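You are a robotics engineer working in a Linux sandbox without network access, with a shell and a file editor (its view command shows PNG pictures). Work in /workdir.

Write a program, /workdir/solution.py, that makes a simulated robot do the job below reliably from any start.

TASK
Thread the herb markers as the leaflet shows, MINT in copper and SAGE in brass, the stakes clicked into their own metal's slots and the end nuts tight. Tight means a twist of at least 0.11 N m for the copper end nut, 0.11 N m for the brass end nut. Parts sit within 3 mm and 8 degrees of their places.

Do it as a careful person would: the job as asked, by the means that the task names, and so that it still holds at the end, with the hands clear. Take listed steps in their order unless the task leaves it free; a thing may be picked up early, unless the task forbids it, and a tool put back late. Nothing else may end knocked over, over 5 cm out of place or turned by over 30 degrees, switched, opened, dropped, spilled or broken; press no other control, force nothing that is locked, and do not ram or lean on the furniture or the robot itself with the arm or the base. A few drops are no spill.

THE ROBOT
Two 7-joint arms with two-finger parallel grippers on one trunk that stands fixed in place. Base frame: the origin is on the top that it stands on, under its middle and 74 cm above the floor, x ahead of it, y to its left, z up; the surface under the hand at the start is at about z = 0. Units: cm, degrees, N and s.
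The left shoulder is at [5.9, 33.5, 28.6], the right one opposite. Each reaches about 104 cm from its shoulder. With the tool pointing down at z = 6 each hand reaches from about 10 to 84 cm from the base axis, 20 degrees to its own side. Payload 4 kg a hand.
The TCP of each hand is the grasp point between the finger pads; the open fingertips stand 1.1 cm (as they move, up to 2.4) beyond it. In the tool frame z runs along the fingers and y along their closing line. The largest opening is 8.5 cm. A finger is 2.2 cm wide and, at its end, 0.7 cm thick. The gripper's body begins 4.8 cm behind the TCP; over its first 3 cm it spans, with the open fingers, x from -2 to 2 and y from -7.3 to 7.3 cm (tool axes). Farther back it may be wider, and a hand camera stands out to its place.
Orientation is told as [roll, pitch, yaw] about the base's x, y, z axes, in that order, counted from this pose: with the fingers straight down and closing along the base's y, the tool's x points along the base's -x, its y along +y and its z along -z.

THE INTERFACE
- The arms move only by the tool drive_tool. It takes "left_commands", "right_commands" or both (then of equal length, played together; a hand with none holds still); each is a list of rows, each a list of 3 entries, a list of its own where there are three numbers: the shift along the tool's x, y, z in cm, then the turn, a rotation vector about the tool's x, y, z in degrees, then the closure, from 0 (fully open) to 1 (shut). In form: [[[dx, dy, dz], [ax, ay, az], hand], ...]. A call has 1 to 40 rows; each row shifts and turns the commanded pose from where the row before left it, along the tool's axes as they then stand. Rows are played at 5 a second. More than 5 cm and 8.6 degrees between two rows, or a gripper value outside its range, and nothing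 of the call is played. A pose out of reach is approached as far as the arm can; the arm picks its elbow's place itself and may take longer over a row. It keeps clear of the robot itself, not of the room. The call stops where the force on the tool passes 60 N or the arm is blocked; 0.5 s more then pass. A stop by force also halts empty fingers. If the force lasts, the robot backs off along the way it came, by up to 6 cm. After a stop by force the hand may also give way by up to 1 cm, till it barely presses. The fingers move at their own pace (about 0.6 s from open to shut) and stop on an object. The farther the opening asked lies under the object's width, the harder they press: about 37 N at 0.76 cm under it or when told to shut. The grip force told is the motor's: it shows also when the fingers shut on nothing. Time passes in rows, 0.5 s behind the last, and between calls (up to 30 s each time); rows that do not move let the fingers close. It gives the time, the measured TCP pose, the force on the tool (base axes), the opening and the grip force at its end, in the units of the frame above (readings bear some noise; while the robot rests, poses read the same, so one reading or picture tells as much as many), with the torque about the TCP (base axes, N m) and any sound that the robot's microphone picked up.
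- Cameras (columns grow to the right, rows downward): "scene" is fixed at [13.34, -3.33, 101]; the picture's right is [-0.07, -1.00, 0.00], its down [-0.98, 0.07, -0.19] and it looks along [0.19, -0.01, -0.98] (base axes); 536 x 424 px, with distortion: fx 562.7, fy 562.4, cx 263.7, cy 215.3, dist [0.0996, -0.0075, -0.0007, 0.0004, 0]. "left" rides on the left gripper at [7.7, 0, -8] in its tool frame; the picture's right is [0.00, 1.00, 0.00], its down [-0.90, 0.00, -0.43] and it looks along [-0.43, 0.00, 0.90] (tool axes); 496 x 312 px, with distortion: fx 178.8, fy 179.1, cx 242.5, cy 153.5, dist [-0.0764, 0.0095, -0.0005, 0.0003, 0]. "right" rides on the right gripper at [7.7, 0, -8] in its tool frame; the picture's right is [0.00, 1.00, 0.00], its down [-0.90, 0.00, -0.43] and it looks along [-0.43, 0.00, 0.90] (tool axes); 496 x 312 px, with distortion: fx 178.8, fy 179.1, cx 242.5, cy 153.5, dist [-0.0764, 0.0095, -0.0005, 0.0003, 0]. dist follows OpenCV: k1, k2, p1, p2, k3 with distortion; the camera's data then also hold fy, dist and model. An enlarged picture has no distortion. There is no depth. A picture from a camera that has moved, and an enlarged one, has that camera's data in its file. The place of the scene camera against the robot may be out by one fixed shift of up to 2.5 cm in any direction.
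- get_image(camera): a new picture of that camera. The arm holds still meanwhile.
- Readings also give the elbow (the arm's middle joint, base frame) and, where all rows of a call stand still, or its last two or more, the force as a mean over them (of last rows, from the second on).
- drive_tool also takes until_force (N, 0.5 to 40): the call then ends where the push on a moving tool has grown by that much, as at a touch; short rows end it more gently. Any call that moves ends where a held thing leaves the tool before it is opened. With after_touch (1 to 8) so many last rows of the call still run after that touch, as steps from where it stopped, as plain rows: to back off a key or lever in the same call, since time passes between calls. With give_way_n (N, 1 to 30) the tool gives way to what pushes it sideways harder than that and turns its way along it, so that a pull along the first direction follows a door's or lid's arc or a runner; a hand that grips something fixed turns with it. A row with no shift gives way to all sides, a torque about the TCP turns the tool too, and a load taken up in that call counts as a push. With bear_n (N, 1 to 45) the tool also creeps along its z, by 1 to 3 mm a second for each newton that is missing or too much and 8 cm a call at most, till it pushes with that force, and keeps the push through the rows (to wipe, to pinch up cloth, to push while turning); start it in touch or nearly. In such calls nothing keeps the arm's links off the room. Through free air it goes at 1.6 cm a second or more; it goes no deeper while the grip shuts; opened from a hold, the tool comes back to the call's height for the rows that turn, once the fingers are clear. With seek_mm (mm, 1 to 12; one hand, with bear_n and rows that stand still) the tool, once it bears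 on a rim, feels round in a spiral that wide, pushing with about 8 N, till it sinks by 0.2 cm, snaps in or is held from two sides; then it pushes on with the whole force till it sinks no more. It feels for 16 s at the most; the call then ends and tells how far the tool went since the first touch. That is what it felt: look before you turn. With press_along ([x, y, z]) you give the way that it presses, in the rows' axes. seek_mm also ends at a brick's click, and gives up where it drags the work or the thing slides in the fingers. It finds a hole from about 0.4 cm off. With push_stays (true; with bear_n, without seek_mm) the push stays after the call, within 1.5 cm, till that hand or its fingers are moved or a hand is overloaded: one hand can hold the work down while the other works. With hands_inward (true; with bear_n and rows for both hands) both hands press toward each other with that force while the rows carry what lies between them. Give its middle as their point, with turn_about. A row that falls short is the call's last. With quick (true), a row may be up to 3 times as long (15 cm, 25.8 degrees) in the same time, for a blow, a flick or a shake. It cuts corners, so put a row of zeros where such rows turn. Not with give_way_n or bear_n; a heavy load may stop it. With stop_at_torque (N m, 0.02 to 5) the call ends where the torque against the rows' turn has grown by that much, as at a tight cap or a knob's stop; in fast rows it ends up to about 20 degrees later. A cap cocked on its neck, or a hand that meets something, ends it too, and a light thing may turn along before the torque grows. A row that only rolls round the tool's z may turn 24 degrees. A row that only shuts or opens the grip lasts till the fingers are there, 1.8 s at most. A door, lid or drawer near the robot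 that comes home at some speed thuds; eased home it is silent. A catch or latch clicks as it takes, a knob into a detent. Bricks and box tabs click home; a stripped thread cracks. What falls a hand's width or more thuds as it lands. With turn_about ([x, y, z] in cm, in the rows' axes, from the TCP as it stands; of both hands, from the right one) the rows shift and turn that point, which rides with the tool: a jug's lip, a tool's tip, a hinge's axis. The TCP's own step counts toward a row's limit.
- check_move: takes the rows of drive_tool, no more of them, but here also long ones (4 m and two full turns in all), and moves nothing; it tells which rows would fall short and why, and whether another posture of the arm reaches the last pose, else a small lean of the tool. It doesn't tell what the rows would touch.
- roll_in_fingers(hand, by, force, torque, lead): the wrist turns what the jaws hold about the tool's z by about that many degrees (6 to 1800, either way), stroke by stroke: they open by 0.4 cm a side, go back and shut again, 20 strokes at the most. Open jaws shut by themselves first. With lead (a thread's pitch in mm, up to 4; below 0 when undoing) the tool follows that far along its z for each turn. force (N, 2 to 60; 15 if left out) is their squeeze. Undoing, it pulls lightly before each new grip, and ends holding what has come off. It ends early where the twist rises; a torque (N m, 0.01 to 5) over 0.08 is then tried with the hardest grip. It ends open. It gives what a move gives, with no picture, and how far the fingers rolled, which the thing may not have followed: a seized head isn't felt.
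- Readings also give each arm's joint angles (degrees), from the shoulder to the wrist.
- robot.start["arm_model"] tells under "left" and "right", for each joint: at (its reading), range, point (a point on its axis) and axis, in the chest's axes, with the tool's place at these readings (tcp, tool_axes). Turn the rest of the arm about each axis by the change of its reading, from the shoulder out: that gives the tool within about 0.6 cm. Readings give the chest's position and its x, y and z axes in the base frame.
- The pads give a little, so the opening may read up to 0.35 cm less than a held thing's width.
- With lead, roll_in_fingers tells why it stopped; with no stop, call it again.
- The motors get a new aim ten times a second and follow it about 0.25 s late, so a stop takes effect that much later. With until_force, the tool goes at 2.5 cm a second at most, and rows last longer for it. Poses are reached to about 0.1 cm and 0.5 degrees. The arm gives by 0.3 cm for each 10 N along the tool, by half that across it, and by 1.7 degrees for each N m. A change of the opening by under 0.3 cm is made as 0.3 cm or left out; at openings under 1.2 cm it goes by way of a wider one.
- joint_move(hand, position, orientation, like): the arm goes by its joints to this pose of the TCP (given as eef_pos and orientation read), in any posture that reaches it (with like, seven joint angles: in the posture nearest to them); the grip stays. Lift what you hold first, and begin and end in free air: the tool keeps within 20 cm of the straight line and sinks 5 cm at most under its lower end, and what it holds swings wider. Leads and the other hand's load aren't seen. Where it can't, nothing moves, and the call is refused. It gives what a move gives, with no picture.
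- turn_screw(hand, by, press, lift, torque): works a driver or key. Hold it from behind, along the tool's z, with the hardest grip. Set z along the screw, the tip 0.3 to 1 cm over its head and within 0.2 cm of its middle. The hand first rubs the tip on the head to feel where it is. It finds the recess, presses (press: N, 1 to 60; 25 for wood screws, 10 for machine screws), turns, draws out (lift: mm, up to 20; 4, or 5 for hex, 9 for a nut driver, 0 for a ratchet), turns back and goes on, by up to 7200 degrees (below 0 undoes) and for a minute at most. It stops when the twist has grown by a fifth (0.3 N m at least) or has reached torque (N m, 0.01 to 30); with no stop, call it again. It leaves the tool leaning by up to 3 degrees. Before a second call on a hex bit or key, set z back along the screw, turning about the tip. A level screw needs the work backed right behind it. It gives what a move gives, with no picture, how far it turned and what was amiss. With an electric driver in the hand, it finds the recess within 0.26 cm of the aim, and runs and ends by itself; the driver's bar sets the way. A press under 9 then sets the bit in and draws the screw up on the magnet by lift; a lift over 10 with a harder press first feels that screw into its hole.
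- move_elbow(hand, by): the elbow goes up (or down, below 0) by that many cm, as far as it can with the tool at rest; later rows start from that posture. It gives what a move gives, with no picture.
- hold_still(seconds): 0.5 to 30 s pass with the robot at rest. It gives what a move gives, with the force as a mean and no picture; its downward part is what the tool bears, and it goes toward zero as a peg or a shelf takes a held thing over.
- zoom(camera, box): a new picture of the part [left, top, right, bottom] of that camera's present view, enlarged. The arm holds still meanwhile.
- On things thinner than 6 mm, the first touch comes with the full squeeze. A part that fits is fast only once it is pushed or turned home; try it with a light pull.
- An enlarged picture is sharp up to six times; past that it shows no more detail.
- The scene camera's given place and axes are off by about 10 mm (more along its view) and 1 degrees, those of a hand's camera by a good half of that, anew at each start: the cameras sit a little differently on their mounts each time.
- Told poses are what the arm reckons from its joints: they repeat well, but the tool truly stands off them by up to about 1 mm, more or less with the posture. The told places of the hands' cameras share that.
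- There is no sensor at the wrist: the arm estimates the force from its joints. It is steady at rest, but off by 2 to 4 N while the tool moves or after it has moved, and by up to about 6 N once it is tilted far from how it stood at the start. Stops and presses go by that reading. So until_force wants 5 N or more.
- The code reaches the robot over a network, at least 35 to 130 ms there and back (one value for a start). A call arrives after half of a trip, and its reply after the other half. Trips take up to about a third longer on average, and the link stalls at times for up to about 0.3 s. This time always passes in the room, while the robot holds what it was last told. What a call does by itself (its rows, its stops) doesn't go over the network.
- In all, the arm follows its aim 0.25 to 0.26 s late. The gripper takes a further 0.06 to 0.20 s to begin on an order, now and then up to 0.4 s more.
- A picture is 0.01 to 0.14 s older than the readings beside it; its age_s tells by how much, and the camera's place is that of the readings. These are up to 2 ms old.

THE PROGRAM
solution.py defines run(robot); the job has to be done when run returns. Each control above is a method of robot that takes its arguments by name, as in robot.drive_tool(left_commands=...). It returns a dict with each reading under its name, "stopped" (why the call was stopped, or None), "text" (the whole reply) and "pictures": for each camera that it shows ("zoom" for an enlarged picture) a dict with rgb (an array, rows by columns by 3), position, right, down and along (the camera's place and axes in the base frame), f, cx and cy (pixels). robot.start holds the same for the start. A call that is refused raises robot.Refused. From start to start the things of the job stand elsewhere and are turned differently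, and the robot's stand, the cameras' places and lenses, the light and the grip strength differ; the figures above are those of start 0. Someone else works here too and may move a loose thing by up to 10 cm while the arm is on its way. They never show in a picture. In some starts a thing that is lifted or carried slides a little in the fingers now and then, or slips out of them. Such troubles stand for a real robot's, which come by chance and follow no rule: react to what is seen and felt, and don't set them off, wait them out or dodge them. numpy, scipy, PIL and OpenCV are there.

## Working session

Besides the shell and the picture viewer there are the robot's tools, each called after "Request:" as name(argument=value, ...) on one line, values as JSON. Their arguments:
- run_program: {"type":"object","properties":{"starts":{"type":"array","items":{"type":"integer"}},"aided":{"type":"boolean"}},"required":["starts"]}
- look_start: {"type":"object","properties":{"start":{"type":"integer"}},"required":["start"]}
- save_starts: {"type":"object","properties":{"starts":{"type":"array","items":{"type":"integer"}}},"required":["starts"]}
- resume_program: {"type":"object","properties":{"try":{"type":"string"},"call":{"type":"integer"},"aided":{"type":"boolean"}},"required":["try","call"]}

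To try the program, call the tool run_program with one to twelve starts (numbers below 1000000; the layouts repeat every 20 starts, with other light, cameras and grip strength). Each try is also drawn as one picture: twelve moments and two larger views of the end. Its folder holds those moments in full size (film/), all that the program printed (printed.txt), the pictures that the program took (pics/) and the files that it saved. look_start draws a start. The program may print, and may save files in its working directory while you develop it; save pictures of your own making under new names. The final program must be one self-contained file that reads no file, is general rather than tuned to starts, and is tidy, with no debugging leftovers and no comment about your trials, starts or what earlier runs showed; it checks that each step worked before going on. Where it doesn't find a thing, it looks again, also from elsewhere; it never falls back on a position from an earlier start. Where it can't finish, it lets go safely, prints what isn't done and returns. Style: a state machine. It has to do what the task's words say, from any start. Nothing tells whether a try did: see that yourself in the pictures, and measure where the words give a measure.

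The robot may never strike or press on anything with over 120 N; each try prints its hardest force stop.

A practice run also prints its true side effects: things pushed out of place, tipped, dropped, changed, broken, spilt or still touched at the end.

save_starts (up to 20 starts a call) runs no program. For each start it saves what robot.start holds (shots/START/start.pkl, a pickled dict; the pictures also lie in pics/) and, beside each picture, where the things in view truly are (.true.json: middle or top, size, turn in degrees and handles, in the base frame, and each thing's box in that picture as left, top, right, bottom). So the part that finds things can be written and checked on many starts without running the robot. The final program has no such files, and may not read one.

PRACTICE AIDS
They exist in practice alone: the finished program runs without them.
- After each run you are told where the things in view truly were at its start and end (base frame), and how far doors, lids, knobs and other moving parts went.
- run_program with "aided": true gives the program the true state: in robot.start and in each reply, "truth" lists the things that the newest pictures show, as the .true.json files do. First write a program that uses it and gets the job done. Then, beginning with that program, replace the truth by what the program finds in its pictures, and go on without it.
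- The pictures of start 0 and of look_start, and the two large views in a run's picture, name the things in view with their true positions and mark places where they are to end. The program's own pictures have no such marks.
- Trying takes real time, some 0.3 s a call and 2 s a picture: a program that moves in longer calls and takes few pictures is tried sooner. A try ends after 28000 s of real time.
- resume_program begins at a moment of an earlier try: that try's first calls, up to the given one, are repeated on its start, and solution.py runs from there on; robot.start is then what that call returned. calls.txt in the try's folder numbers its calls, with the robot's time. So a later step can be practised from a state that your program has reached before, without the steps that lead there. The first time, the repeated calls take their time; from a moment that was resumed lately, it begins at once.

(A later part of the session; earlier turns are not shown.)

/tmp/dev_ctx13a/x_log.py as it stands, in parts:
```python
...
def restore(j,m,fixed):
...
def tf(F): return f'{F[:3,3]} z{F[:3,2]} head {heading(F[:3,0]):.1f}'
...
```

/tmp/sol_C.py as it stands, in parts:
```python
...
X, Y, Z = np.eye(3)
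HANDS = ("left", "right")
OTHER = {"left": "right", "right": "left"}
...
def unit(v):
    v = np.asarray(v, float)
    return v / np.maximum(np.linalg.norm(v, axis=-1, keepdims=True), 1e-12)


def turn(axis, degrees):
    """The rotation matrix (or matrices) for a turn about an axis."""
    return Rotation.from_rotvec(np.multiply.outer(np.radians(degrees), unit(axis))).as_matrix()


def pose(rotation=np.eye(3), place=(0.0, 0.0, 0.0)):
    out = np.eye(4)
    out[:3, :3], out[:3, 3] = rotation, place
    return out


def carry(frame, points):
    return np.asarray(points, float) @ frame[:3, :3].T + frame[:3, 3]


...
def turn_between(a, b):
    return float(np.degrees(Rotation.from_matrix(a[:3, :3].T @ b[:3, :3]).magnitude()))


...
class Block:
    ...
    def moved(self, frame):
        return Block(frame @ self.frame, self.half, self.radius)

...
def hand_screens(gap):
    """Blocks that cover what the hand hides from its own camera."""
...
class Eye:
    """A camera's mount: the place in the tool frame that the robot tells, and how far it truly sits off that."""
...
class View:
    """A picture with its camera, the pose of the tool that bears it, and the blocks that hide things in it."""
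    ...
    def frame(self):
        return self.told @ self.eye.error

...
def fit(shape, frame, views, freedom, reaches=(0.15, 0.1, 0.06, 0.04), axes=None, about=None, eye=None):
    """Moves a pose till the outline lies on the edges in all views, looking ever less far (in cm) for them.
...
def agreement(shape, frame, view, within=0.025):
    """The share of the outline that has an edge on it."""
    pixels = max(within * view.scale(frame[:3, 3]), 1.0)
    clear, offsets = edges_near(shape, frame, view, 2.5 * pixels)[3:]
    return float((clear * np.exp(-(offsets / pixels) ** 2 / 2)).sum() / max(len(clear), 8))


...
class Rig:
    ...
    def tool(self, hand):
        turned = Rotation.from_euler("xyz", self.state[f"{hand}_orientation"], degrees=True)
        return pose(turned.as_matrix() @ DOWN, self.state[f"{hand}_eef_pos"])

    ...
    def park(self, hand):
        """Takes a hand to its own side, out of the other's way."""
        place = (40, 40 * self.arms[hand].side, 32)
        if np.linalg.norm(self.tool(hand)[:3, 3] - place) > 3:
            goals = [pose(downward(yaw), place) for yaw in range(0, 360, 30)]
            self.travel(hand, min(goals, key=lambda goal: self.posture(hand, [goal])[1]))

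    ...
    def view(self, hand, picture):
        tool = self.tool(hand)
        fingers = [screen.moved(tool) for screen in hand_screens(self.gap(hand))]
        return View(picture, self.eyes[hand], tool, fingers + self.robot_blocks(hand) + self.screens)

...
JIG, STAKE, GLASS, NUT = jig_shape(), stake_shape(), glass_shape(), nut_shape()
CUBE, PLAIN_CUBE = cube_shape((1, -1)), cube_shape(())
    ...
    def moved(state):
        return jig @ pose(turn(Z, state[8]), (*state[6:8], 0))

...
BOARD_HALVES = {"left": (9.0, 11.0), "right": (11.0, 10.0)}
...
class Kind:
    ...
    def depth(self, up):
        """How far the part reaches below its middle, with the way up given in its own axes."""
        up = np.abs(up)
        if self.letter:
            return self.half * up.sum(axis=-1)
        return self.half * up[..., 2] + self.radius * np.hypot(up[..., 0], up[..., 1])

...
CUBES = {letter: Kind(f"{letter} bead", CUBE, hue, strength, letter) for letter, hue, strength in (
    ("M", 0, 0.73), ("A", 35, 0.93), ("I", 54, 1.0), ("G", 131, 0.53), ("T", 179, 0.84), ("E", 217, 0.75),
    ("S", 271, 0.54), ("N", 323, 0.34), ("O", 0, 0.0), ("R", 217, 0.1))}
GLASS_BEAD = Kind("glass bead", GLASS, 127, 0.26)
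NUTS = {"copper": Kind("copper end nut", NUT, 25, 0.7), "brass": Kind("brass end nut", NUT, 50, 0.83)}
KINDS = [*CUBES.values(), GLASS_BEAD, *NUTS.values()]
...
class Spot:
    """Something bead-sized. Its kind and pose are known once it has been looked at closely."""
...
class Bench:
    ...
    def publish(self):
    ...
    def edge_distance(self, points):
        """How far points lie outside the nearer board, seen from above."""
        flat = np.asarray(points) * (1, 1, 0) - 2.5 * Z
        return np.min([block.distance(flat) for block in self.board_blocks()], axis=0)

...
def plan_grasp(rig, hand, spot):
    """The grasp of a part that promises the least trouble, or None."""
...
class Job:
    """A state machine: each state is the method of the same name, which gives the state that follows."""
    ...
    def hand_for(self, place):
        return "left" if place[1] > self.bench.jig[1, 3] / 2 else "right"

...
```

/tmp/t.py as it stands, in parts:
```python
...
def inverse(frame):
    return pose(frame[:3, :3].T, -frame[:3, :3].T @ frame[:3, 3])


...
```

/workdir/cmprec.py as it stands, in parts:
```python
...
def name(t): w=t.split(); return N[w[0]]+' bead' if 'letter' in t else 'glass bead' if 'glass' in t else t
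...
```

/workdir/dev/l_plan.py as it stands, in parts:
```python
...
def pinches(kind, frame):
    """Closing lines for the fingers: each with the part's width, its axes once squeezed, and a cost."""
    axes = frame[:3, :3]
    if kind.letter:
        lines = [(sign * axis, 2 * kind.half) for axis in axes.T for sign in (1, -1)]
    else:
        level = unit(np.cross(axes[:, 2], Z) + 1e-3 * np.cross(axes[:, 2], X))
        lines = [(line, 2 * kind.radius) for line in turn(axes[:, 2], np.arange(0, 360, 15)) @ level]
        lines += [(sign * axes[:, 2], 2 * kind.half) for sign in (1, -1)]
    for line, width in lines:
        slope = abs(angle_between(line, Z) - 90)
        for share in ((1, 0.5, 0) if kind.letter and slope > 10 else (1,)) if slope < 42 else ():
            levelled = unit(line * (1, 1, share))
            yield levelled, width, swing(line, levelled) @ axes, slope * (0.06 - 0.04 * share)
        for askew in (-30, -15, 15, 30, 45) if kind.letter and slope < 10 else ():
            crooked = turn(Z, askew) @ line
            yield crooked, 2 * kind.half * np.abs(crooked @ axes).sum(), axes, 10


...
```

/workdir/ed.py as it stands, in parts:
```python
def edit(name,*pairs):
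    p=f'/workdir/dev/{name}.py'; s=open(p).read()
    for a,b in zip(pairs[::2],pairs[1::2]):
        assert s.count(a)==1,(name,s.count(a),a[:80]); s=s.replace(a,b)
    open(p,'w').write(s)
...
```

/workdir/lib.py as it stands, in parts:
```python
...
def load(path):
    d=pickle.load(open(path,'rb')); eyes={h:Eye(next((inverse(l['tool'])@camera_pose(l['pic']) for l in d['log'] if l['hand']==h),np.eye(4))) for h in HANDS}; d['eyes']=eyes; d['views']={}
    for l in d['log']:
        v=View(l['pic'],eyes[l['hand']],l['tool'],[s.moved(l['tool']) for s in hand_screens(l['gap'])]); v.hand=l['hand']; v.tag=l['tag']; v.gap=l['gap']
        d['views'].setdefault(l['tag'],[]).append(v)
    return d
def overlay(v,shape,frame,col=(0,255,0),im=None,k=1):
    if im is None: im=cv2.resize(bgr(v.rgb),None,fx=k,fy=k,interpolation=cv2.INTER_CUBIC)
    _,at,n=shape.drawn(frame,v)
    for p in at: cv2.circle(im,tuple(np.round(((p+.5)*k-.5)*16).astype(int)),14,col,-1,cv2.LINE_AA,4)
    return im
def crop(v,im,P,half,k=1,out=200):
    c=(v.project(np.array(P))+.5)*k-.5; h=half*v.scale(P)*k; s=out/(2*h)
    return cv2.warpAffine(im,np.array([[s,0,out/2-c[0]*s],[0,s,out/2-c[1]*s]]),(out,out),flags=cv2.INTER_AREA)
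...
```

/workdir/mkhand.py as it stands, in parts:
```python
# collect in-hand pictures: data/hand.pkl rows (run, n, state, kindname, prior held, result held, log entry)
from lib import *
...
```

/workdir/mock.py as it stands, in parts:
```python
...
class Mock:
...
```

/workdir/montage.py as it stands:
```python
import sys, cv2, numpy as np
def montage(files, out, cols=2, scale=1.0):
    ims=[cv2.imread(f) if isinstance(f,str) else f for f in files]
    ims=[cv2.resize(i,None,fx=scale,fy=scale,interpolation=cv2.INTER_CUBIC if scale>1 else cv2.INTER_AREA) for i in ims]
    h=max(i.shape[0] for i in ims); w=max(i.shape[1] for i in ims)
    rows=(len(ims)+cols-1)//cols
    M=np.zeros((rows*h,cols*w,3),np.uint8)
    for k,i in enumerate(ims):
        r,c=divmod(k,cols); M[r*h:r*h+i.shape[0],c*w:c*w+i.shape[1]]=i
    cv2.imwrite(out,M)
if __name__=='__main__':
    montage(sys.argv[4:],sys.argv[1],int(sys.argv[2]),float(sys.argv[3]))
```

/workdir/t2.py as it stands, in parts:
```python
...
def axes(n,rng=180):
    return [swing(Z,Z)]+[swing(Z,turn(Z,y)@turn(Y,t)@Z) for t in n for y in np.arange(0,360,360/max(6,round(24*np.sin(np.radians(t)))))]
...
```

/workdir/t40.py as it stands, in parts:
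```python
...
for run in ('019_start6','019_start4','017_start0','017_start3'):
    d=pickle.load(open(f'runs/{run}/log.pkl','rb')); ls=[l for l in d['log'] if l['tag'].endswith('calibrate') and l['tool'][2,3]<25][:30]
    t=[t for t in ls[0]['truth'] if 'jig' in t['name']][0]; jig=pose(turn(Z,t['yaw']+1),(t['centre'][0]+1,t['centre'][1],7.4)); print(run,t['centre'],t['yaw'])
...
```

```bash
cd /workdir && cat >> lib.py <<'EOF'
def handview(l):
    pic=dict(l['pic']); pic['rgb']=cv2.imdecode(pic['rgb'],1); e=Eye(l['mount']); e.error=l['eye']
    return View(pic,e,l['tool'],[s.moved(l['tool']) for s in hand_screens(l['gap'])])
EOF
cat > t93.py <<'EOF'
from lib import *
R=pickle.load(open('data/hand.pkl','rb')); K={k.name:k for k in KINDS}
import collections
c=collections.Counter(); ims=[]
prev=None
for r in R:
    run,n,st,kind,prior,held,l=r
    if prior is not None:
        sh=K[kind].shape; name='cube' if sh is CUBE else 'nut' if sh is NUT else 'glass'
        d=(held-prior)[:3,3]; t=turn_between(held,prior); moved=t>.3 or abs(d[2])>.02 or np.abs(d).max()>.07
        c[name,moved]+=1
        if moved:
            print(run,n,st,kind,d,round(t,1))
            if name=='nut':
                for rr in (prev,r):
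                    v=handview(rr[6]); im=overlay(v,sh,v.tool@rr[5]); im=crop(v,im,(v.tool@prior)[:3,3],1.6,out=260); cv2.putText(im,f'{run[4:]} {rr[1]}',(2,14),0,.5,(0,255,255),1); ims.append(im)
    prev=r
print(c); montage(ims,'v/m.png',6,1)
EOF
python3 t93.py
```

```text
028_start83 581 SET_DOWN I bead [-0.98 -0.01 -0.23] 29.7
028_start84 179 SET_DOWN glass bead [-0.06 -0.   -0.28] 7.6
028_start84 576 SET_DOWN I bead [ 0.06 -0.02  0.1 ] 0.9
029_start105 579 THREAD S bead [0.07 0.01 0.01] 0.4
029_start106 596 SET_DOWN copper end nut [ 0.45  0.02 -0.54] 10.0
035_start31 319 THREAD G bead [0.06 0.01 0.12] 0.8
035_start31 456 WITHDRAW I bead [ 0.01 -0.    0.37] 1.9
035_start32 217 THREAD glass bead [-0.46 -0.01 -0.2 ] 120.1
035_start35 360 THREAD A bead [0.04 0.   0.06] 0.9
035_start39 332 SET_DOWN A bead [0.1  0.01 0.04] 0.8
036_start41 170 SET_DOWN glass bead [ 0.04 -0.   -0.2 ] 1.2
036_start41 286 THREAD G bead [0.03 0.   0.08] 1.5
036_start42 210 THREAD glass bead [ 0.11 -0.   -0.36] 0.7
036_start42 624 THREAD copper end nut [-0.21  0.06  0.04] 6.7
036_start44 355 THREAD A bead [-0.14 -0.   -0.  ] 0.0
036_start45 444 THREAD S bead [0.05 0.01 0.09] 0.8
036_start45 509 THREAD M bead [0.1  0.03 0.  ] 0.0
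036_start45 554 SET_DOWN copper end nut [-0.2   0.02 -0.04] 4.9
Counter({('cube', np.False_): 342, ('glass', np.False_): 108, ('nut', np.False_): 72, ('cube', True): 11, ('glass', True): 4, ('nut', True): 3})
```

View /workdir/v/m.png

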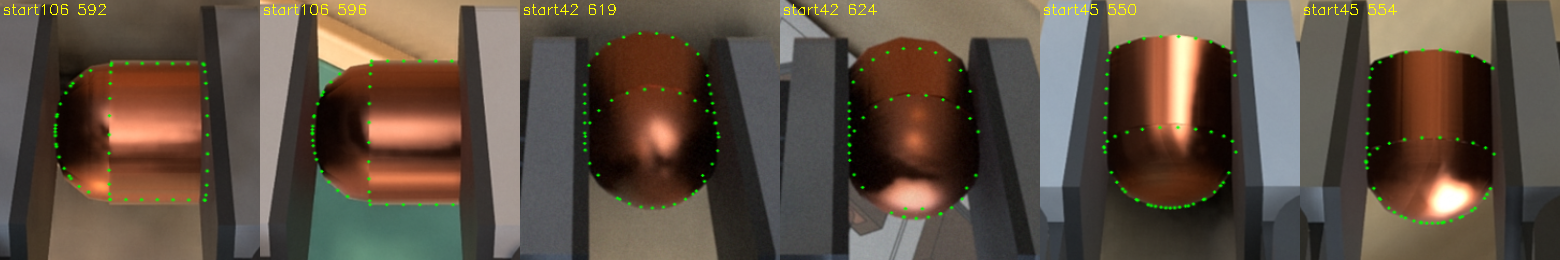

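```bash
cd /workdir && cat > t94.py <<'EOF'
from lib import *
R=pickle.load(open('data/hand.pkl','rb')); K={k.name:k for k in KINDS}
ims=[]
for r in R:
    run,n,st,kind,prior,held,l=r
    if (run,n) in (('036_start42',624),('036_start45',554),('029_start106',596),('035_start32',217),('036_start42',210),('036_start41',170),('028_start84',179)):
        kind=K[kind]; view=handview(l); frame=view.tool@prior; axes=view.tool[:3,:3]
        steady, ss = fit(kind.shape, frame, [view], (0.2, 0.04, 0.01, 0.01, 0.01, 0.01),(0.15, 0.1, 0.06, 0.04, 0.03), axes)
        free,fs=fit(kind.shape, steady, [view], (0.2, 0.04, 0.2, 0.5, 3, 0.5), (0.06, 0.04, 0.03), axes)
        free2,fs2=fit(kind.shape, frame, [view], (0.2, 0.04, 0.2, 0.5, 3, 0.5), (0.15,.1,0.06, 0.04, 0.03), axes)
        for nm,F in (('prior',frame),('steady',steady),('free',free),('free2',free2),('used',view.tool@held)):
            H=inverse(view.tool)@F; print(run,n,nm,(H-prior)[:3,3],round(turn_between(H,prior),1),round(agreement(kind.shape,F,view),2))
            if nm!='free2':
                im=overlay(view,kind.shape,F); im=crop(view,im,frame[:3,3],1.5,out=190); cv2.putText(im,f'{run[9:]} {n} {nm}',(2,14),0,.5,(0,255,255),1); ims.append(im)
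montage(ims,'v/m.png',8,1)
EOF
python3 t94.py
```

```text
028_start84 179 prior [ 0.  0. -0.] 0.0 0.2
028_start84 179 steady [-0.2   0.01  0.  ] 0.0 0.63
028_start84 179 free [-0.22  0.01 -0.02] 3.6 0.74
028_start84 179 free2 [-0.19  0.01 -0.05] 3.2 0.73
028_start84 179 used [-0.06 -0.   -0.28] 7.6 0.84
029_start106 596 prior [-0.  0. -0.] 0.0 0.53
029_start106 596 steady [-0.03 -0.01 -0.  ] 0.0 0.53
029_start106 596 free [ 0.13  0.   -0.16] 0.1 0.65
029_start106 596 free2 [ 0.14  0.   -0.17] 0.1 0.65
029_start106 596 used [ 0.45  0.02 -0.54] 10.0 0.77
035_start32 217 prior [-0.  0.  0.] 0.0 0.19
035_start32 217 steady [-0.07 -0.   -0.  ] 0.0 0.21
035_start32 217 free [-0.04 -0.   -0.06] 1.0 0.21
035_start32 217 free2 [-0.02 -0.   -0.05] 0.3 0.2
035_start32 217 used [-0.46 -0.01 -0.2 ] 120.1 0.66
036_start41 170 prior [-0.  0.  0.] 0.0 0.24
036_start41 170 steady [-0.13  0.   -0.  ] 0.0 0.62
036_start41 170 free [ 0.02 -0.   -0.19] 1.2 0.75
036_start41 170 free2 [ 0.03 -0.   -0.19] 1.2 0.75
036_start41 170 used [ 0.04 -0.   -0.2 ] 1.2 0.75
036_start42 210 prior [ 0.  0. -0.] 0.0 0.19
036_start42 210 steady [-0.18  0.02 -0.  ] 0.0 0.57
036_start42 210 free [-0.05  0.01 -0.19] 0.8 0.7
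036_start42 210 free2 [ 0.01  0.   -0.25] 0.1 0.74
036_start42 210 used [ 0.11 -0.   -0.36] 0.7 0.79
036_start42 624 prior [0. 0. 0.] 0.0 0.47
036_start42 624 steady [-0.05  0.06  0.  ] 0.0 0.62
036_start42 624 free [-0.18  0.06  0.17] 0.8 0.73
036_start42 624 free2 [-0.17  0.05  0.16] 0.8 0.73
036_start42 624 used [-0.21  0.06  0.04] 6.7 0.63
036_start45 554 prior [-0.  0. -0.] 0.0 0.22
036_start45 554 steady [-0.14  0.03  0.  ] 0.0 0.58
036_start45 554 free [-0.19  0.02  0.07] 0.1 0.6
036_start45 554 free2 [-0.19  0.02  0.06] 0.1 0.59
036_start45 554 used [-0.2   0.02 -0.04] 4.9 0.71
```

View /workdir/v/m.png

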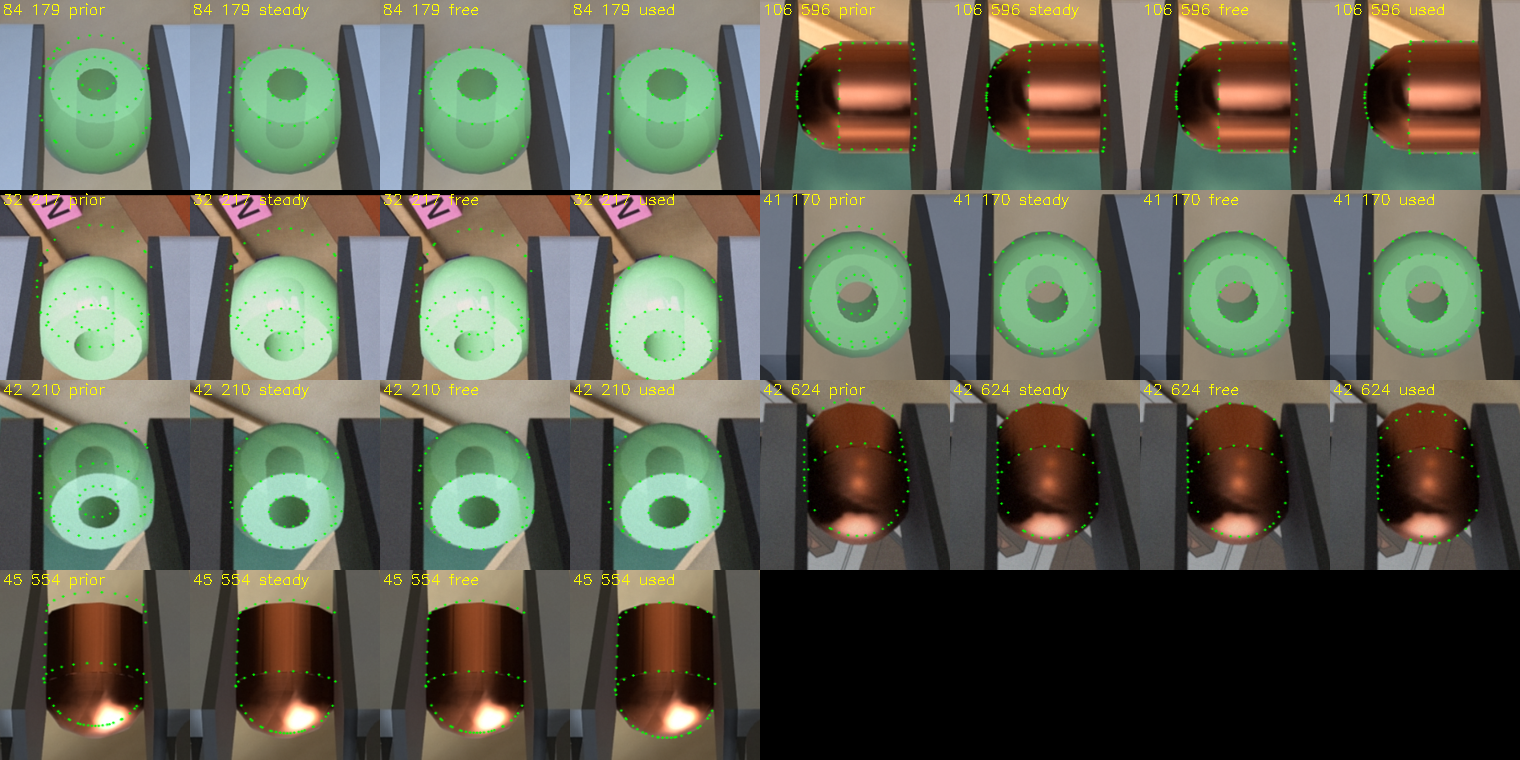

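```bash
cd /workdir && cat mock.py | head -60; grep -l "restore(" t*.py | tail -5; python3 summ.py 035 | grep -A8 start39; grep -h -A3 "foot feel" runs/03[056]*/trace.txt | grep -B1 -A1 START_NUT | grep -E "foot feel|turn_about" | sed -E 's/.*foot feel (\[[^]]*\]).*/\1/; s/.*\} -> (\[[^]]*\]).*/   \1/' | paste - - | head -50
```

```text
# kinematic stand-in for the robot (dev only)
from lib import *
class Mock:
    class Refused(Exception): pass
    def __init__(s,start):
        s.start=pickle.load(open(f'/workdir/shots/{start}/start.pkl','rb')); s.st=dict(s.start)
        s.truth=pickle.load(open(f'/workdir/data/{start}.pkl','rb'))['truth'] if start!=2 else {}
        s.start['truth']=list(s.truth.values())
        chest=pose(np.array(s.st["chest axes"]).T,s.st["chest position"]); s.arms={h:Arm(s.st["arm_model"][h],chest) for h in HANDS}; s.t=0; s.n=0
        s.mount={h:inverse(s.tool(h))@camera_pose(s.start['pictures'][h]) for h in HANDS}
    def tool(s,h): return pose(Rotation.from_euler("xyz",s.st[h+"_orientation"],degrees=True).as_matrix()@DOWN,s.st[h+"_eef_pos"])
    def put(s,h,T,q):
        s.st[h+'_eef_pos']=T[:3,3].tolist(); s.st[h+'_orientation']=Rotation.from_matrix(T[:3,:3]@DOWN).as_euler('xyz',degrees=True).tolist(); s.st[h+'_joint angles']=list(q)
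    def reply(s,**k): s.n+=1; return {**s.st,'stopped':None,'text':'','time_s':s.t,**k}
    def joint_move(s,hand,position,orientation,like):
        s.t+=1+np.abs(np.array(like)-s.st[hand+'_joint angles']).max()/19
        s.put(hand,pose(Rotation.from_euler("xyz",orientation,degrees=True).as_matrix()@DOWN,position),like); return s.reply()
    def drive_tool(s,left_commands=None,right_commands=None,**o):
        for h,rows in (('left',left_commands),('right',right_commands)):
            if not rows: continue
            assert len(rows)<=40
            T=s.tool(h); s.t+=.5+len(rows)/5
            for d,a,c in rows:
                assert np.linalg.norm(d)<=5 and (np.linalg.norm(a)<=8.6 or (abs(a[0])+abs(a[1])<1e-9 and abs(a[2])<=24)) and 0<=c<=1,(d,a,c)
                T=T@nudge(np.r_[d,np.radians(a)])
            Q=s.arms[h].postures(T,np.arange(-80,100,2.)); q=Q[np.argmin(np.abs(Q-s.st[h+'_joint angles']).sum(1))]
            s.put(h,T,q); s.st[h+'_finger_gap']=8.5*(1-c) if c<.99 else 1.8
        return s.reply()
    def zoom(s,camera,box):
        C=s.tool(camera)@s.mount[camera]
        return s.reply(pictures={'zoom':dict(rgb=np.random.randint(0,255,(312,496,3)).astype(np.uint8),position=C[:3,3],right=C[:3,0],down=C[:3,1],along=C[:3,2],f=179.,cx=248,cy=156)})
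    def get_image(s,camera): return s.reply(truth=list(s.truth.values()))
    def hold_still(s,seconds): return s.reply()
    def roll_in_fingers(s,**k): return s.reply()
t47.py
035_start39: |CuSt on_axisNone@78 |BrSt seek[-0.16,-0.05,-5.94] on_axisNone@122 |gl on_axisNone@148 |gl set_down@163 on_axisNone@191 |E slid@199(PICK [-0.08, 0.02, -0.14] 4.1) |T |G |N |A set_down@311 set_down@329 |I |S set_down@402 |M |CuNut on_axisNone@481 on_axisNone@533 |BrNut set_down@548
   <#549 9] stopped (right hand): the held thing left the tool; the commanded pose is now the measured one>
   [SET_DOWN@548: it has slipped out of the fingers] search@549 set_down@563
   <#583 2] heard: thud | stopped (right hand): the held thing left the tool; the commanded pose is now the measured one>
   [THREAD@581: it has slipped out of the fingers] search@583 set_down@599 set_down@619 on_axisNone@648 on_axisNone@699 |
   peak MB 607 cpu 261
[ 0.01 -0.06 10.05]	   [34.03 -0.44 20.08]
[-0.01 -0.06 10.08]	   [24.7  -0.68 20.22]
[ 0.09  0.08 10.08]	   [27.54  5.83 20.31]
[ 0.02 -0.02 10.03]	   [36.44  7.42 20.03]
[ 0.03 -0.04 10.03]	   [31.68  0.69 20.08]
[-0.06 -0.06 10.06]	   [22.83 -0.92 20.12]
[ 0.01  0.04 10.03]	   [ 30.81 -11.29  20.09]
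[ 0.05  0.02 10.05]	   [37.76 -5.26 20.12]
[-0.02  0.02 10.09]	   [28.26  2.32 20.12]
[ 0.01  0.01 10.02]	   [19.32  3.47 20.06]
[-0.03  0.05 10.1 ]	   [36.6  -7.45 20.12]
[-0.05  0.03 10.06]	   [40.59 -0.01 20.07]
[-0.02 -0.01 10.03]	   [31.4   4.05 20.  ]
[ 0.04  0.01 10.02]	   [22.71  5.93 20.06]
[ 0.01 -0.   10.07]	   [ 24.03 -13.02  20.34]
[-0.04 -0.01 10.06]	   [ 32.89 -11.56  20.08]
[ 0.03  0.06 10.02]	   [32.41  6.35 20.05]
[-0.03  0.05 10.07]	   [25.05  1.24 20.31]
[ 0.02 -0.01 10.05]	   [34.17 -5.89 20.09]
[-0.03 -0.06 10.04]	   [43.27 -6.29 20.11]
[-0.01  0.01 10.06]	   [ 27.02 -10.66  20.1 ]
[-0.06 -0.   10.01]	   [28.09 -1.85 20.09]
[-0.05  0.03 10.11]	   [26.73 -2.19 20.25]
[ 0.03 -0.05 10.02]	   [ 34.12 -12.02  20.03]
[ 0.    0.01 10.04]	   [25.51 -9.45 20.09]
[ 0.09 -0.04 10.06]	   [22.41  1.69 20.08]
[-0.03 -0.02 10.01]	   [27.92 -5.44 20.01]
[-0.02 -0.02 10.09]	   [35.77 -3.09 20.29]
[-0.    0.01 10.11]	   [ 34.61 -11.86  20.11]
[ 0.04 -0.02 10.04]	   [25.13  8.61 20.08]
[ 0.01  0.01 10.08]	   [33.56  7.15 20.13]
   [27.44  1.67 20.07]	   [36.16 -0.5  20.09]
```

```bash
cd /workdir && cat t47.py | head -40; cat dev/f_rig.py | sed -n 1,310p
```

```text
from off import *
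import sys
src=open('dev/i_survey.py').read(); s=src[src.index('def spots_in'):].replace("axis=0)) for v, u","axis=0),contrast[v,u]) for v, u").replace('def spots_in','def spots_c'); exec(s)
O=pickle.load(open('data/overviews.pkl','rb')); rows=[]
NAME={'red':'M','orange':'A','yellow':'I','green':'G','teal':'T','blue':'E','purple':'S','pink':'N','white':'O','grey':'R'}
def kind_of(t):
    n=t['name']
    if 'glass' in n: return GLASS_BEAD
    if 'nut' in n: return NUTS[n.split()[0]]
    if 'letter' in n: return CUBES[NAME[n.split()[0]]]
R=Mock(0)
for o in O:
    m=pickle.loads(o['mark']); R.start['arm_model']=o['fixed']['model']; R.st.update(m.get('readings',{})); R.start.update(m.get('readings',{})); j=Job(R); restore(j,m,o['fixed']); b=j.bench
    l=o['l']; e=Eye(l['mount']); e.error=o['eye']
    v=View(l['pic'],e,l['tool'],[s.moved(l['tool']) for s in hand_screens(l['gap'])]+j.rig.screens+TRUNK)
    ray=v.frame[:3,2]; mid=v.place-ray*v.place[2]/ray[2]
    low, high = np.maximum(mid[:2] - 32, LOW), np.minimum(mid[:2] + 32, HIGH)
    T=[(kind_of(t),np.array(t['centre'])) for t in l['truth'] if kind_of(t) and t['centre'][2]<5]
    solid = j.rig.blocks(but=("workspace", "boards", *b.spots)); got=set()
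    for place,colour,c in spots_c(v,low,high,1.6):
        floor = max(b.floors(place)); place = place + (v.place - place) * (floor + 1.2 - place[2]) / (v.place[2] - place[2]) - 0.3 * Z
        if min(block.distance(place + 0.6 * Z) for block in solid) <= 0.45: continue
        d=[np.linalg.norm((place-p)[:2]) for k,p in T]; i=int(np.argmin(d)) if d else -1; tint=tint_of(colour)
        slant=angle_between(v.place-place,Z)
        if d and d[i]<1.3: got.add(i); rows.append((o['run'],l['n'],T[i][0].name,c,T[i][0].unlike(tint),d[i],slant,place))
        else:
            k=min([k for k in KINDS if k.letter not in('O','R')],key=lambda k:k.unlike(tint)); rows.append((o['run'],l['n'],'false '+k.name,c,k.unlike(tint),min(d or [99]),slant,place))
    for i,(k,p) in enumerate(T):
        if i not in got and v.shows(p+grid((-2,0,2),(-2,0,2),[0])).all() and (p[:2]>low).all() and (p[:2]<high).all(): print('MISSED',o['run'],l['n'],k.name,p,'slant %.0f'%angle_between(v.place-p,Z))
pickle.dump(rows,open('data/spotrows.pkl','wb'))
t=np.array([r[3:7] for r in rows if not r[2].startswith('false')]); f=np.array([r[3:7] for r in rows if r[2].startswith('false')])
q=[0,2,5,25,50,75,95,98,100]
print(len(t),len(f)); print('true contrast',np.percentile(t[:,0],q)); print('false contrast',np.percentile(f[:,0],q)); print('true unlike',np.percentile(t[:,1],q)); print('false unlike',np.percentile(f[:,1],q)); print('dist',np.percentile(t[:,2],q))
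for r in sorted([r for r in rows if not r[2].startswith('false')],key=lambda r:r[3])[:14]: print(r[0],r[1],r[2],np.array(r[3:7]))
for r in sorted([r for r in rows if not r[2].startswith('false')],key=lambda r:-r[4])[:14]: print(r[0],r[1],r[2],np.array(r[3:7]))


# ---------------------------------------------------------------- moving and looking

class Setback(Exception):
    """A step did not work; it may be tried again."""


class Refusal(Setback):
    """The robot would not carry out a call."""


class OutOfReach(Setback):
    """An arm has no pose for what it is to do."""


SWIVELS = np.arange(-50.0, 81.0, 10.0)
NO_LOAD = np.zeros((0, 4))


class Rig:
    """The robot with its last readings, the poses it was told to hold and the things around it."""

    def __init__(self, robot):
        self.robot, self.state = robot, robot.start
        chest = pose(np.array(self.state["chest axes"]).T, self.state["chest position"])
        self.arms = {h: Arm(self.state["arm_model"][h], chest) for h in HANDS}
        self.eyes = {h: Eye(inverse(self.tool(h)) @ camera_pose(self.state["pictures"][h])) for h in HANDS}
        self.aims = {h: self.tool(h) for h in HANDS}
        self.closures = dict.fromkeys(HANDS, 0.0)
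        self.loads = dict.fromkeys(HANDS, NO_LOAD)
        self.met = {h: [] for h in HANDS}
        self.trails = {h: collections.deque(maxlen=12) for h in HANDS}
        self.things, self.screens, self.sounds = {}, [], ""
        self.lenses = {h: self.view(h, self.state["pictures"][h]) for h in HANDS}

    def call(self, name, **arguments):
        try:
            self.state = {**self.state, **getattr(self.robot, name)(**arguments)}
        except self.robot.Refused as refusal:
            raise Refusal(f"{name} was refused: {refusal}") from refusal
        self.sounds += "".join(line for line in self.state["text"].splitlines() if line.startswith("heard"))
        return self.state

    def check_for_drop(self):
        if "left the tool" in str(self.state["stopped"]):
            raise Setback("it has slipped out of the fingers")

    def tool(self, hand):
        turned = Rotation.from_euler("xyz", self.state[f"{hand}_orientation"], degrees=True)
        return pose(turned.as_matrix() @ DOWN, self.state[f"{hand}_eef_pos"])

    def joints(self, hand):
        return np.array(self.state[f"{hand}_joint angles"], float)

    def gap(self, hand):
        return float(self.state[f"{hand}_finger_gap"])

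    def force(self, hand):
        return np.array(self.state[f"{hand}_wrist_force"], float)

    # --- what is in the way

    def robot_blocks(self, hand, with_load=False):
        """The trunk, both arms' feet and the other arm."""
        other = OTHER[hand]
        arm, tool = self.arms[other], self.tool(other)
        elbow, wrist, _ = (a[0] for a in arm.forward(self.joints(other)))
        feet = [Block.capsule(a.shoulder * (1, 1, 0), a.shoulder, 5.5) for a in self.arms.values()]
        limbs = [Block.capsule(arm.shoulder, elbow, 6), Block.capsule(elbow, wrist, 6)]
        gripper = [block.moved(tool) for block in hand_blocks(self.gap(other))]
        return TRUNK + feet + limbs + gripper + self.load_blocks(other) * with_load

    def load_blocks(self, hand):
        return [Block(self.tool(hand) @ pose(place=ball[:3]), (0, 0, 0), ball[3]) for ball in self.loads[hand]]

    def blocks(self, but=()):
        return [block for name, blocks in self.things.items() if name not in but for block in blocks]

    def hand_room(self, hand, tools, gap=None, but=(), load=None):
        """The least clearance of the hand and its load at each of the tool poses."""
        balls = hand_balls(self.gap(hand) if gap is None else gap)
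        balls = place_balls(tools, np.vstack([balls, self.loads[hand] if load is None else load]))
        return np.minimum(clearance(balls, self.blocks(but)), clearance(balls, self.robot_blocks(hand, True)) - 0.3)

    def arm_room(self, hand, joints):
        return clearance(arm_balls(self.arms[hand], joints), self.blocks() + self.robot_blocks(hand))

    def line_room(self, hand, start, goal):
        """The least clearance of the hand on a straight move without a turn."""
        return self.hand_room(hand, np.linspace(start, goal, 9)).min()

    def posture(self, hand, tools):
        """The best joint angles for the first of the poses that serve for all of them, and their cost."""
        arm = self.arms[hand]
        options = np.stack([arm.postures(tool, SWIVELS) for tool in tools])
        slack = arm.slack(options).min(axis=0)
        room = self.arm_room(hand, options.reshape(-1, 7)).reshape(len(tools), -1).min(axis=0)
        jumps = np.abs(options - options[0]).max(axis=(0, 2))
        lift, twist = options[..., 1].min(axis=0), options[..., 5].min(axis=0)
        fit = (slack >= (10, 6, 10, 2.5, 10, 5, 10)).all(axis=1) & (room > 1) & (jumps < 100) & (twist > 12)
        fit &= carry(tools[0], -arm.links[2] * Z)[0] > -3
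        cost = (np.maximum(1 - slack / (30, 20, 30, 10, 30, 20, 40), 0) ** 2).sum(axis=1) * 3
        cost += ((SWIVELS - 25) / 50) ** 2 + np.maximum(1 - room / 6, 0)
        cost += np.maximum(1 - lift / 15, 0) + np.maximum(1 - twist / 35, 0)
        cost += np.abs(options[0] - self.joints(hand)).max(axis=1) / 300
        cost += sum(3 * (np.abs(options - joints)[..., :6].max(axis=2).min(axis=0) < 20) for joints in self.met[hand])
        best = int(np.argmin(np.where(fit, cost, np.inf)))
        return (options[0, best], float(cost[best])) if fit[best] else (None, np.inf)

    def reaches(self, hand, tools):
        return self.posture(hand, tools)[0] is not None

    # --- moves

    def settle(self, hand, aim):
        """Notes the commanded pose: the aim, unless the move was stopped or has ended elsewhere."""
        tool = self.tool(hand)
        near = np.linalg.norm(tool[:3, 3] - aim[:3, 3]) < 0.4 and turn_between(tool, aim) < 2
        self.aims[hand] = aim if near and not self.state["stopped"] else tool

    def corrected(self, hand, goal):
        """The aim that brings the tool to a goal close by, if it stays as far off its aim as it is now."""
        return self.aims[hand] @ inverse(self.tool(hand)) @ goal

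    def drive(self, hand, rows, **options):
        self.call("drive_tool", **{f"{hand}_commands": rows}, **options)

    def rest_rows(self, hand, count):
        return [[[0.0] * 3, [0.0] * 3, self.closures[hand]]] * count

    def glide(self, hand, goal, step=2.5, **options):
        """A straight move; tells whether it got there."""
        start = self.aims[hand]
        shift = goal[:3, 3] - start[:3, 3]
        twist = Rotation.from_matrix(start[:3, :3].T @ goal[:3, :3]).as_rotvec()
        count = int(np.clip(np.ceil(max(np.linalg.norm(shift) / step, np.degrees(np.linalg.norm(twist)) / 6)), 1, 40))
        axes = start[:3, :3] @ Rotation.from_rotvec(np.outer(np.arange(count) / count, twist)).as_matrix()
        self.drive(hand, [[(shift @ a / count).tolist(), np.degrees(twist / count).tolist(), self.closures[hand]]
                          for a in axes], **options)
        self.settle(hand, goal)
        tool = self.tool(hand)
        return not self.state["stopped"] and np.linalg.norm(tool[:3, 3] - goal[:3, 3]) < 0.4

    def go(self, hand, goal, step=2.5):
        """A straight move through free air; if the arm meets something, it goes back and shuns that posture."""
        start = self.aims[hand]
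        if not self.glide(hand, goal, step) and (self.state["stopped"] or not self.glide(hand, goal, step)):
            self.check_for_drop()
            reason = self.state["stopped"] or "out of reach"
            self.met[hand].append(self.joints(hand))
            self.glide(hand, start, step)
            raise Setback(f"the {hand} hand did not get to its goal: {reason}")

    def grip(self, hand, gap):
        self.closures[hand] = float(np.clip(1 - gap / OPEN, 0, 1))
        self.drive(hand, self.rest_rows(hand, 1))
        return self.gap(hand)

    def room(self, hand, joints):
        """The least clearance of the arm, its hand and its load, and the TCP's place, for rows of joint angles."""
        tools = self.arms[hand].forward(joints)[2]
        return np.minimum(self.hand_room(hand, tools), self.arm_room(hand, joints)), tools[:, :3, 3]

    def path_is_free(self, hand, start, end, margin):
        """Whether the joints can turn evenly from one posture to another; near a tight end less room will do."""
        room, places = self.room(hand, np.linspace(start, end, 8 + int(np.abs(end - start).max() / 2)))
        ramps = [room[k] - 0.3 + np.linalg.norm(places - places[k], axis=1) * margin / 8 for k in (0, -1)]
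        return bool((room >= np.minimum(np.minimum(*ramps), margin)).all())

    def waypoints(self, hand, start, end):
        """Free postures for a way: above its ends, high on the arm's own side, strewn round these, or lately passed."""
        arm = self.arms[hand]
        tools = [shifted(frame, Z * max(height - frame[2, 3], 3))
                 for height in (14, 22, 30, 38) for frame in arm.forward(np.linspace(start, end, 3))[2]]
        tools += [pose(downward(yaw), (32, 17 * arm.side, 34)) for yaw in (0, 90, -90, 180)]
        stops = [stop for stop, _ in (self.posture(hand, [tool]) for tool in tools) if stop is not None]
        seeds = np.array([start, end] * 3 + stops)
        strewn = np.random.default_rng(0).normal(seeds, np.linspace(6, 30, 12)[:, None, None])
        stops = np.vstack([*stops, *strewn, *self.trails[hand]])
        room, places = self.room(hand, stops)
        handy = (arm.slack(stops).min(axis=1) > 2.5) & (stops[:, 1::2].min(axis=1) > 6)
        return stops[handy & (room > 2.8) & (np.abs(places - (30, 0, 25)) < (25, 48, 25)).all(axis=1)]

    def route(self, hand, start, end):
        """The postures to pass through between two others. A leg is only tested once the shortest way needs it."""
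        if self.path_is_free(hand, start, end, 2.5):
            return []
        stops = np.vstack([start, self.waypoints(hand, start, end), end])
        last = len(stops) - 1
        for margin in (2.5, 1.2):
            lengths, free = np.abs(stops[:, None] - stops).max(axis=-1) + 25, set()
            for _ in range(400):
                before, way = dijkstra(lengths, indices=0, return_predecessors=True)[1], [last]
                while way[0] > 0:
                    way.insert(0, before[way[0]])
                if way[0] < 0:
                    break
                untested = set(zip(way, way[1:])) - free
                if not untested:
                    return stops[way[1:-1]]
                leg = min(untested, key=lambda leg: (leg[0] != 0, leg[1] != last))
                if self.path_is_free(hand, stops[leg[0]], stops[leg[1]], margin):
                    free.add(leg)
                else:
                    lengths[leg] = lengths[leg[::-1]] = np.inf
        self.met[hand].append(end)
        raise OutOfReach(f"there is no free way for the {hand} arm")

    def joint_move(self, hand, goal, posture):
        """Gives the reason if the move was stopped."""
        angles = Rotation.from_matrix(goal[:3, :3] @ DOWN).as_euler("xyz", degrees=True)
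        self.call("joint_move", hand=hand, position=goal[:3, 3].tolist(), orientation=angles.tolist(),
                  like=posture.tolist())
        self.settle(hand, goal)
        return self.state["stopped"]

    def turn_joints(self, hand, start, end, goal=None):
        """Turns the joints evenly, in stages so short that the robot has no cause to choose another way."""
        tools = self.arms[hand].forward(np.linspace(start, end, 21))[2]
        goal, places = tools[-1] if goal is None else goal, tools[:, :3, 3]
        stray = np.linalg.norm(places - np.linspace(places[0], places[-1], 21), axis=1).max()
        if stray < 14 and min(places[0, 2], places[-1, 2]) - places[:, 2].min() < 3.5:
            try:
                reason = self.joint_move(hand, goal, end)
            except Refusal:
                if np.abs(end - start).max() < 15:
                    raise
            else:
                if not reason:
                    return
                self.check_for_drop()
                self.met[hand] += [self.joints(hand), end]
                self.joint_move(hand, tools[0], start)
                raise Setback(f"the {hand} arm did not get to its goal: {reason}")
        self.turn_joints(hand, start, (start + end) / 2)
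        self.turn_joints(hand, (start + end) / 2, end, goal)

    def travel(self, hand, goal, posture=None):
        """Takes the tool to a pose, round whatever is in the way."""
        posture = self.posture(hand, [goal])[0] if posture is None else posture
        if posture is None:
            raise OutOfReach(f"the {hand} arm cannot reach its goal")
        stops = self.route(hand, self.joints(hand), posture)
        self.trails[hand].extend([self.joints(hand), *stops])
        for stop in stops:
            self.turn_joints(hand, self.joints(hand), stop)
        self.turn_joints(hand, self.joints(hand), posture, goal)

    def park(self, hand):
        """Takes a hand to its own side, out of the other's way."""
        place = (40, 40 * self.arms[hand].side, 32)
        if np.linalg.norm(self.tool(hand)[:3, 3] - place) > 3:
            goals = [pose(downward(yaw), place) for yaw in range(0, 360, 30)]
            self.travel(hand, min(goals, key=lambda goal: self.posture(hand, [goal])[1]))

    def choose(self, hand, options):
        """Of options (a cost, tool poses, notes), the cheapest within reach: its poses, a posture and its notes."""
        best = (np.inf, None)
        for cost, tools, *notes in sorted(options, key=lambda option: option[0]):
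            if cost >= best[0]:
                break
            posture, strain = self.posture(hand, tools)
            best = min(best, (cost + strain, tools, posture, *notes), key=lambda row: row[0])
        if best[1] is None:
            raise OutOfReach(f"the {hand} arm finds no pose for its next move")
        return best[1:]

    # --- pictures

    def view(self, hand, picture):
        tool = self.tool(hand)
        fingers = [screen.moved(tool) for screen in hand_screens(self.gap(hand))]
        return View(picture, self.eyes[hand], tool, fingers + self.robot_blocks(hand) + self.screens)

    def look_round(self, hand):
        return self.view(hand, self.call("get_image", camera=hand)["pictures"][hand])

    def look(self, hand, points, spare=0.0):
        """An enlarged picture that takes in the points with so many cm to spare."""
        lens, points = self.lenses[hand], np.atleast_2d(points)
        local = carry(inverse(self.tool(hand) @ lens.eye.mount @ lens.eye.error), points)
        at = np.clip(lens.pixels(local), 0, lens.size)
        extent = np.ptp(at, axis=0) + 2 * spare * lens.focal[0] / max(np.linalg.norm(local, axis=1).min(), 1.0)
        size = lens.size * np.clip((extent / lens.size).max(), 1 / 6, 1)
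        corner = np.clip((at.min(axis=0) + at.max(axis=0) - size) / 2, 0, lens.size - size)
        box = [int(round(v)) for v in (*corner, *(corner + size))]
        return self.view(hand, self.call("zoom", camera=hand, box=box)["pictures"]["zoom"])

    @staticmethod
    def viewpoint(target, distance, yaw, lean=0.0, aside=0.0):
        """The tool pose from which the camera sees a target clear of the fingers."""
        rotation = downward(yaw, lean)
        return pose(rotation, np.asarray(target) - rotation @ (CAMERA + distance * unit((-0.2, 0, 1)) + aside * Y))

    def take_vantage(self, hand, target, distance, lean=0.0, asides=(0,), shunned=()):
        """Goes where the camera sees a target, unlike the shunned poses; gives the poses that are so far aside."""
        self.park(OTHER[hand])
        options, around = [], target + 1.2 * grid((-1, 1), (-1, 1), (0, 0.7))
        screens = self.screens + self.robot_blocks(hand)
        for yaw, more, farther in itertools.product(range(0, 360, 45), (0, 15, -15, 30, -30), (0, 6)):
            tools = [self.viewpoint(target, distance + farther, yaw, lean + more, aside) for aside in asides]
            if self.line_room(hand, tools[0], tools[-1]) > 2:
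                hidden = np.mean([np.any([screen.hides(carry(tool, CAMERA), around) for screen in screens], axis=0)
                                  for tool in tools])
                repeats = sum(turn_between(tools[0], tool) < 60 for tool in shunned)
                options.append((abs(more) / 30 + farther / 4 + 6 * hidden + 2 * repeats, tools))
        tools, posture = self.choose(hand, options)
        self.travel(hand, tools[0], posture)
        return tools
```

```bash
cd /workdir && cat off.py; cat > t95.py <<'EOF'
# graspability of parts lying against obstacles
from off import *
import sys,time
run,call=sys.argv[1],int(sys.argv[2]); N=int(sys.argv[3])
d=pickle.load(open(f'runs/{run}/log.pkl','rb')); call=max(k for k in d['marks'] if k<=call); m=pickle.loads(d['marks'][call]); R=Mock(0)
R.start['arm_model']=d['fixed']['model']; R.st.update(m['readings']); R.start.update(m['readings']); j=Job(R); restore(j,m,d['fixed']); b=j.bench; rig=j.rig
for h in HANDS: rig.park(h)
b.spots=[]; b.publish()
rng=np.random.default_rng(int(sys.argv[4]) if len(sys.argv)>4 else 0)
front=carry(b.leaflet[0].frame,(-10,0,-15.3)); print('leaflet front',front,'jig',tf(b.jig))
def place(where,r):
    g=rng.uniform(0,.8)**2*1.5+r
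    if where=='leaflet': p=carry(b.leaflet[0].frame,(-10,rng.uniform(-20,20),-15.3)); n=unit(b.leaflet[0].frame[:3,0]*(1,1,0)); p=p-n*g
    if where=='jigside': p=carry(b.jig,(rng.uniform(-8,8),rng.choice([-1,1])*(4.6+g),0))
    if where=='jigend': p=carry(b.jig,(rng.choice([-1,1])*(8.9+g),rng.uniform(-4,4),0))
    if where=='ledge': p=carry(b.jig,(rng.uniform(-7,7),rng.choice([-1,1])*(3.2+r),0)); return p*(1,1,0)+.5*Z
    if where=='jigtop': p=carry(b.jig,(rng.uniform(-2,2),rng.uniform(-2,2),0)); return p
    if where=='board':
        s=rng.choice(HANDS); x,y=BOARD_HALVES[s]; p=carry(b.boards[s],(rng.uniform(-x,x),-np.sign(b.boards[s][1,3])*(y+g),0))
    if where=='rail': p=carry(b.boards['right'],(rng.choice([4.5,-5])+rng.choice([-1,1])*(.5+g),rng.uniform(-1,8.5),0)); return p*(1,1,0)+.8*Z
    if where=='trunk': p=np.array([7+g,rng.uniform(-6,6),0])
    return p*(1,1,0)
for where in (sys.argv[5:] or ('leaflet','jigside','jigend','ledge','jigtop','board','rail','trunk')):
    out=[]; t0=time.time()
    for i in range(N):
        kind=[NUTS['copper'],GLASS_BEAD,CUBES['M']][i%3]; yaw=rng.uniform(0,360); lying=rng.random()<.75
        rot=turn(Z,yaw)@(turn(Y,90) if lying else np.eye(3))
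        n=X if where in('leaflet','trunk') else b.jig[:3,1] if where in('jigside','ledge') else b.jig[:3,0] if where=='jigend' else Y if where=='board' else X
        r=float(kind.depth(n@rot))*(.9 if not kind.letter else 1)
        p=place(where,r)+Z*kind.depth(Z@rot)
        if where!='board' and where!='rail' and p[2]<3 and b.edge_distance(p)<1.2: continue
        s=Spot(p,np.zeros(2)); s.kind=kind; s.frame=pose(rot,p); b.spots=[s]; b.publish()
        hand=j.hand_for(p); g=plan_grasp(rig,hand,s) or plan_grasp(rig,OTHER[hand],s)
        out.append(f"{kind.name[0]}{'l' if lying else 'u'}:{'--' if g is None else round(g.cost)}")
    print(where,sum('--' in o for o in out),'/',len(out),' '.join(out),f'{time.time()-t0:.0f}s',flush=True)
EOF
timeout 560 python3 t95.py 036_start42 673 12
```

```text
# offline restore of a logged moment on the kinematic mock
from mock import *
import sys
src=open('/workdir/dev/x_log.py').read(); exec(src[src.index('def restore'):src.index('def wrap_state')])
def offline(run,n,only=()):
    V,d=runlog(run,only); m=pickle.loads(d['marks'][n]); R=Mock(0); R.start['arm_model']=d['fixed']['model']
    R.st.update(m.get('readings',{})); R.start.update(m.get('readings',{})); j=Job(R); restore(j,m,d['fixed']); R.arms=j.rig.arms
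    return j,V,m
leaflet front [37.   -0.25  0.  ] jig [23.53 -5.34  7.4 ] z[0. 0. 1.] head 43.5
leaflet 5 / 12 cl:-- gu:2 Mu:3 cl:-- gl:-- Ml:14 cl:13 gl:-- Ml:23 cu:5 gl:-- Mu:16 120s
jigside 2 / 12 cu:4 gl:14 Ml:15 cl:15 gu:-- Ml:14 cl:-- gl:11 Ml:24 cu:6 gu:3 Mu:16 121s
jigend 2 / 12 cu:7 gl:14 Ml:17 cl:-- gl:13 Mu:11 cl:-- gl:15 Ml:18 cl:14 gl:14 Ml:14 148s
```

```bash
cd /workdir && cat ed.py && python3 - <<'EOF'
from ed import *
edit('l_plan','''        for askew in (-30, -15, 15, 30, 45) if kind.letter and slope < 10 else ():
            crooked = turn(Z, askew) @ line
            yield crooked, 2 * kind.half * np.abs(crooked @ axes).sum(), axes, 10
''','''        for askew in (-30, -15, 15, 30, 45) if slope < 10 and (kind.letter or abs(axes[2, 2]) < 0.5) else ():
            crooked = turn(Z, askew) @ line
            yield crooked, 2 * kind.depth(crooked @ axes), axes, 10
''')
EOF
(timeout 1500 python3 t95.py 036_start42 673 12 0 leaflet jigside jigend > /tmp/t95a.txt 2>&1 &); (timeout 1500 python3 t95.py 036_start42 673 9 1 ledge jigtop board rail trunk > /tmp/t95b.txt 2>&1 &); sleep 480; cat /tmp/t95a.txt /tmp/t95b.txt
```

```text
def edit(name,*pairs):
    p=f'/workdir/dev/{name}.py'; s=open(p).read()
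    for a,b in zip(pairs[::2],pairs[1::2]):
        assert s.count(a)==1,(name,s.count(a),a[:80]); s=s.replace(a,b)
    open(p,'w').write(s)
def between(name,a,b,new):
    p=f'/workdir/dev/{name}.py'; s=open(p).read(); i=s.index(a); j=s.index(b,i) if b else len(s)
    open(p,'w').write(s[:i]+new+s[j:])
leaflet front [37.   -0.25  0.  ] jig [23.53 -5.34  7.4 ] z[0. 0. 1.] head 43.5
leaflet 1 / 12 cl:25 gu:2 Mu:3 cl:24 gl:-- Ml:14 cl:13 gl:25 Ml:23 cu:5 gl:24 Mu:16 175s
jigside 1 / 12 cu:4 gl:14 Ml:15 cl:15 gu:-- Ml:14 cl:24 gl:11 Ml:24 cu:6 gu:3 Mu:16 123s
jigend 0 / 12 cu:7 gl:14 Ml:17 cl:24 gl:13 Mu:11 cl:24 gl:15 Ml:18 cl:14 gl:14 Ml:14 179s
leaflet front [37.   -0.25  0.  ] jig [23.53 -5.34  7.4 ] z[0. 0. 1.] head 43.5
ledge 1 / 9 cu:-- gu:8 Mu:17 cl:22 gl:25 Mu:17 cl:25 gu:7 Ml:25 172s
jigtop 0 / 9 cl:14 gu:2 Ml:21 cu:1 gl:23 Ml:24 cu:1 gu:3 Mu:15 73s
board 0 / 9 cl:23 gl:26 Ml:13 cl:16 gl:16 Ml:12 cl:17 gl:25 Ml:17 84s
rail 0 / 9 cl:25 gu:2 Mu:9 cl:15 gu:8 Ml:25 cl:25 gl:11 Mu:16 72s
```

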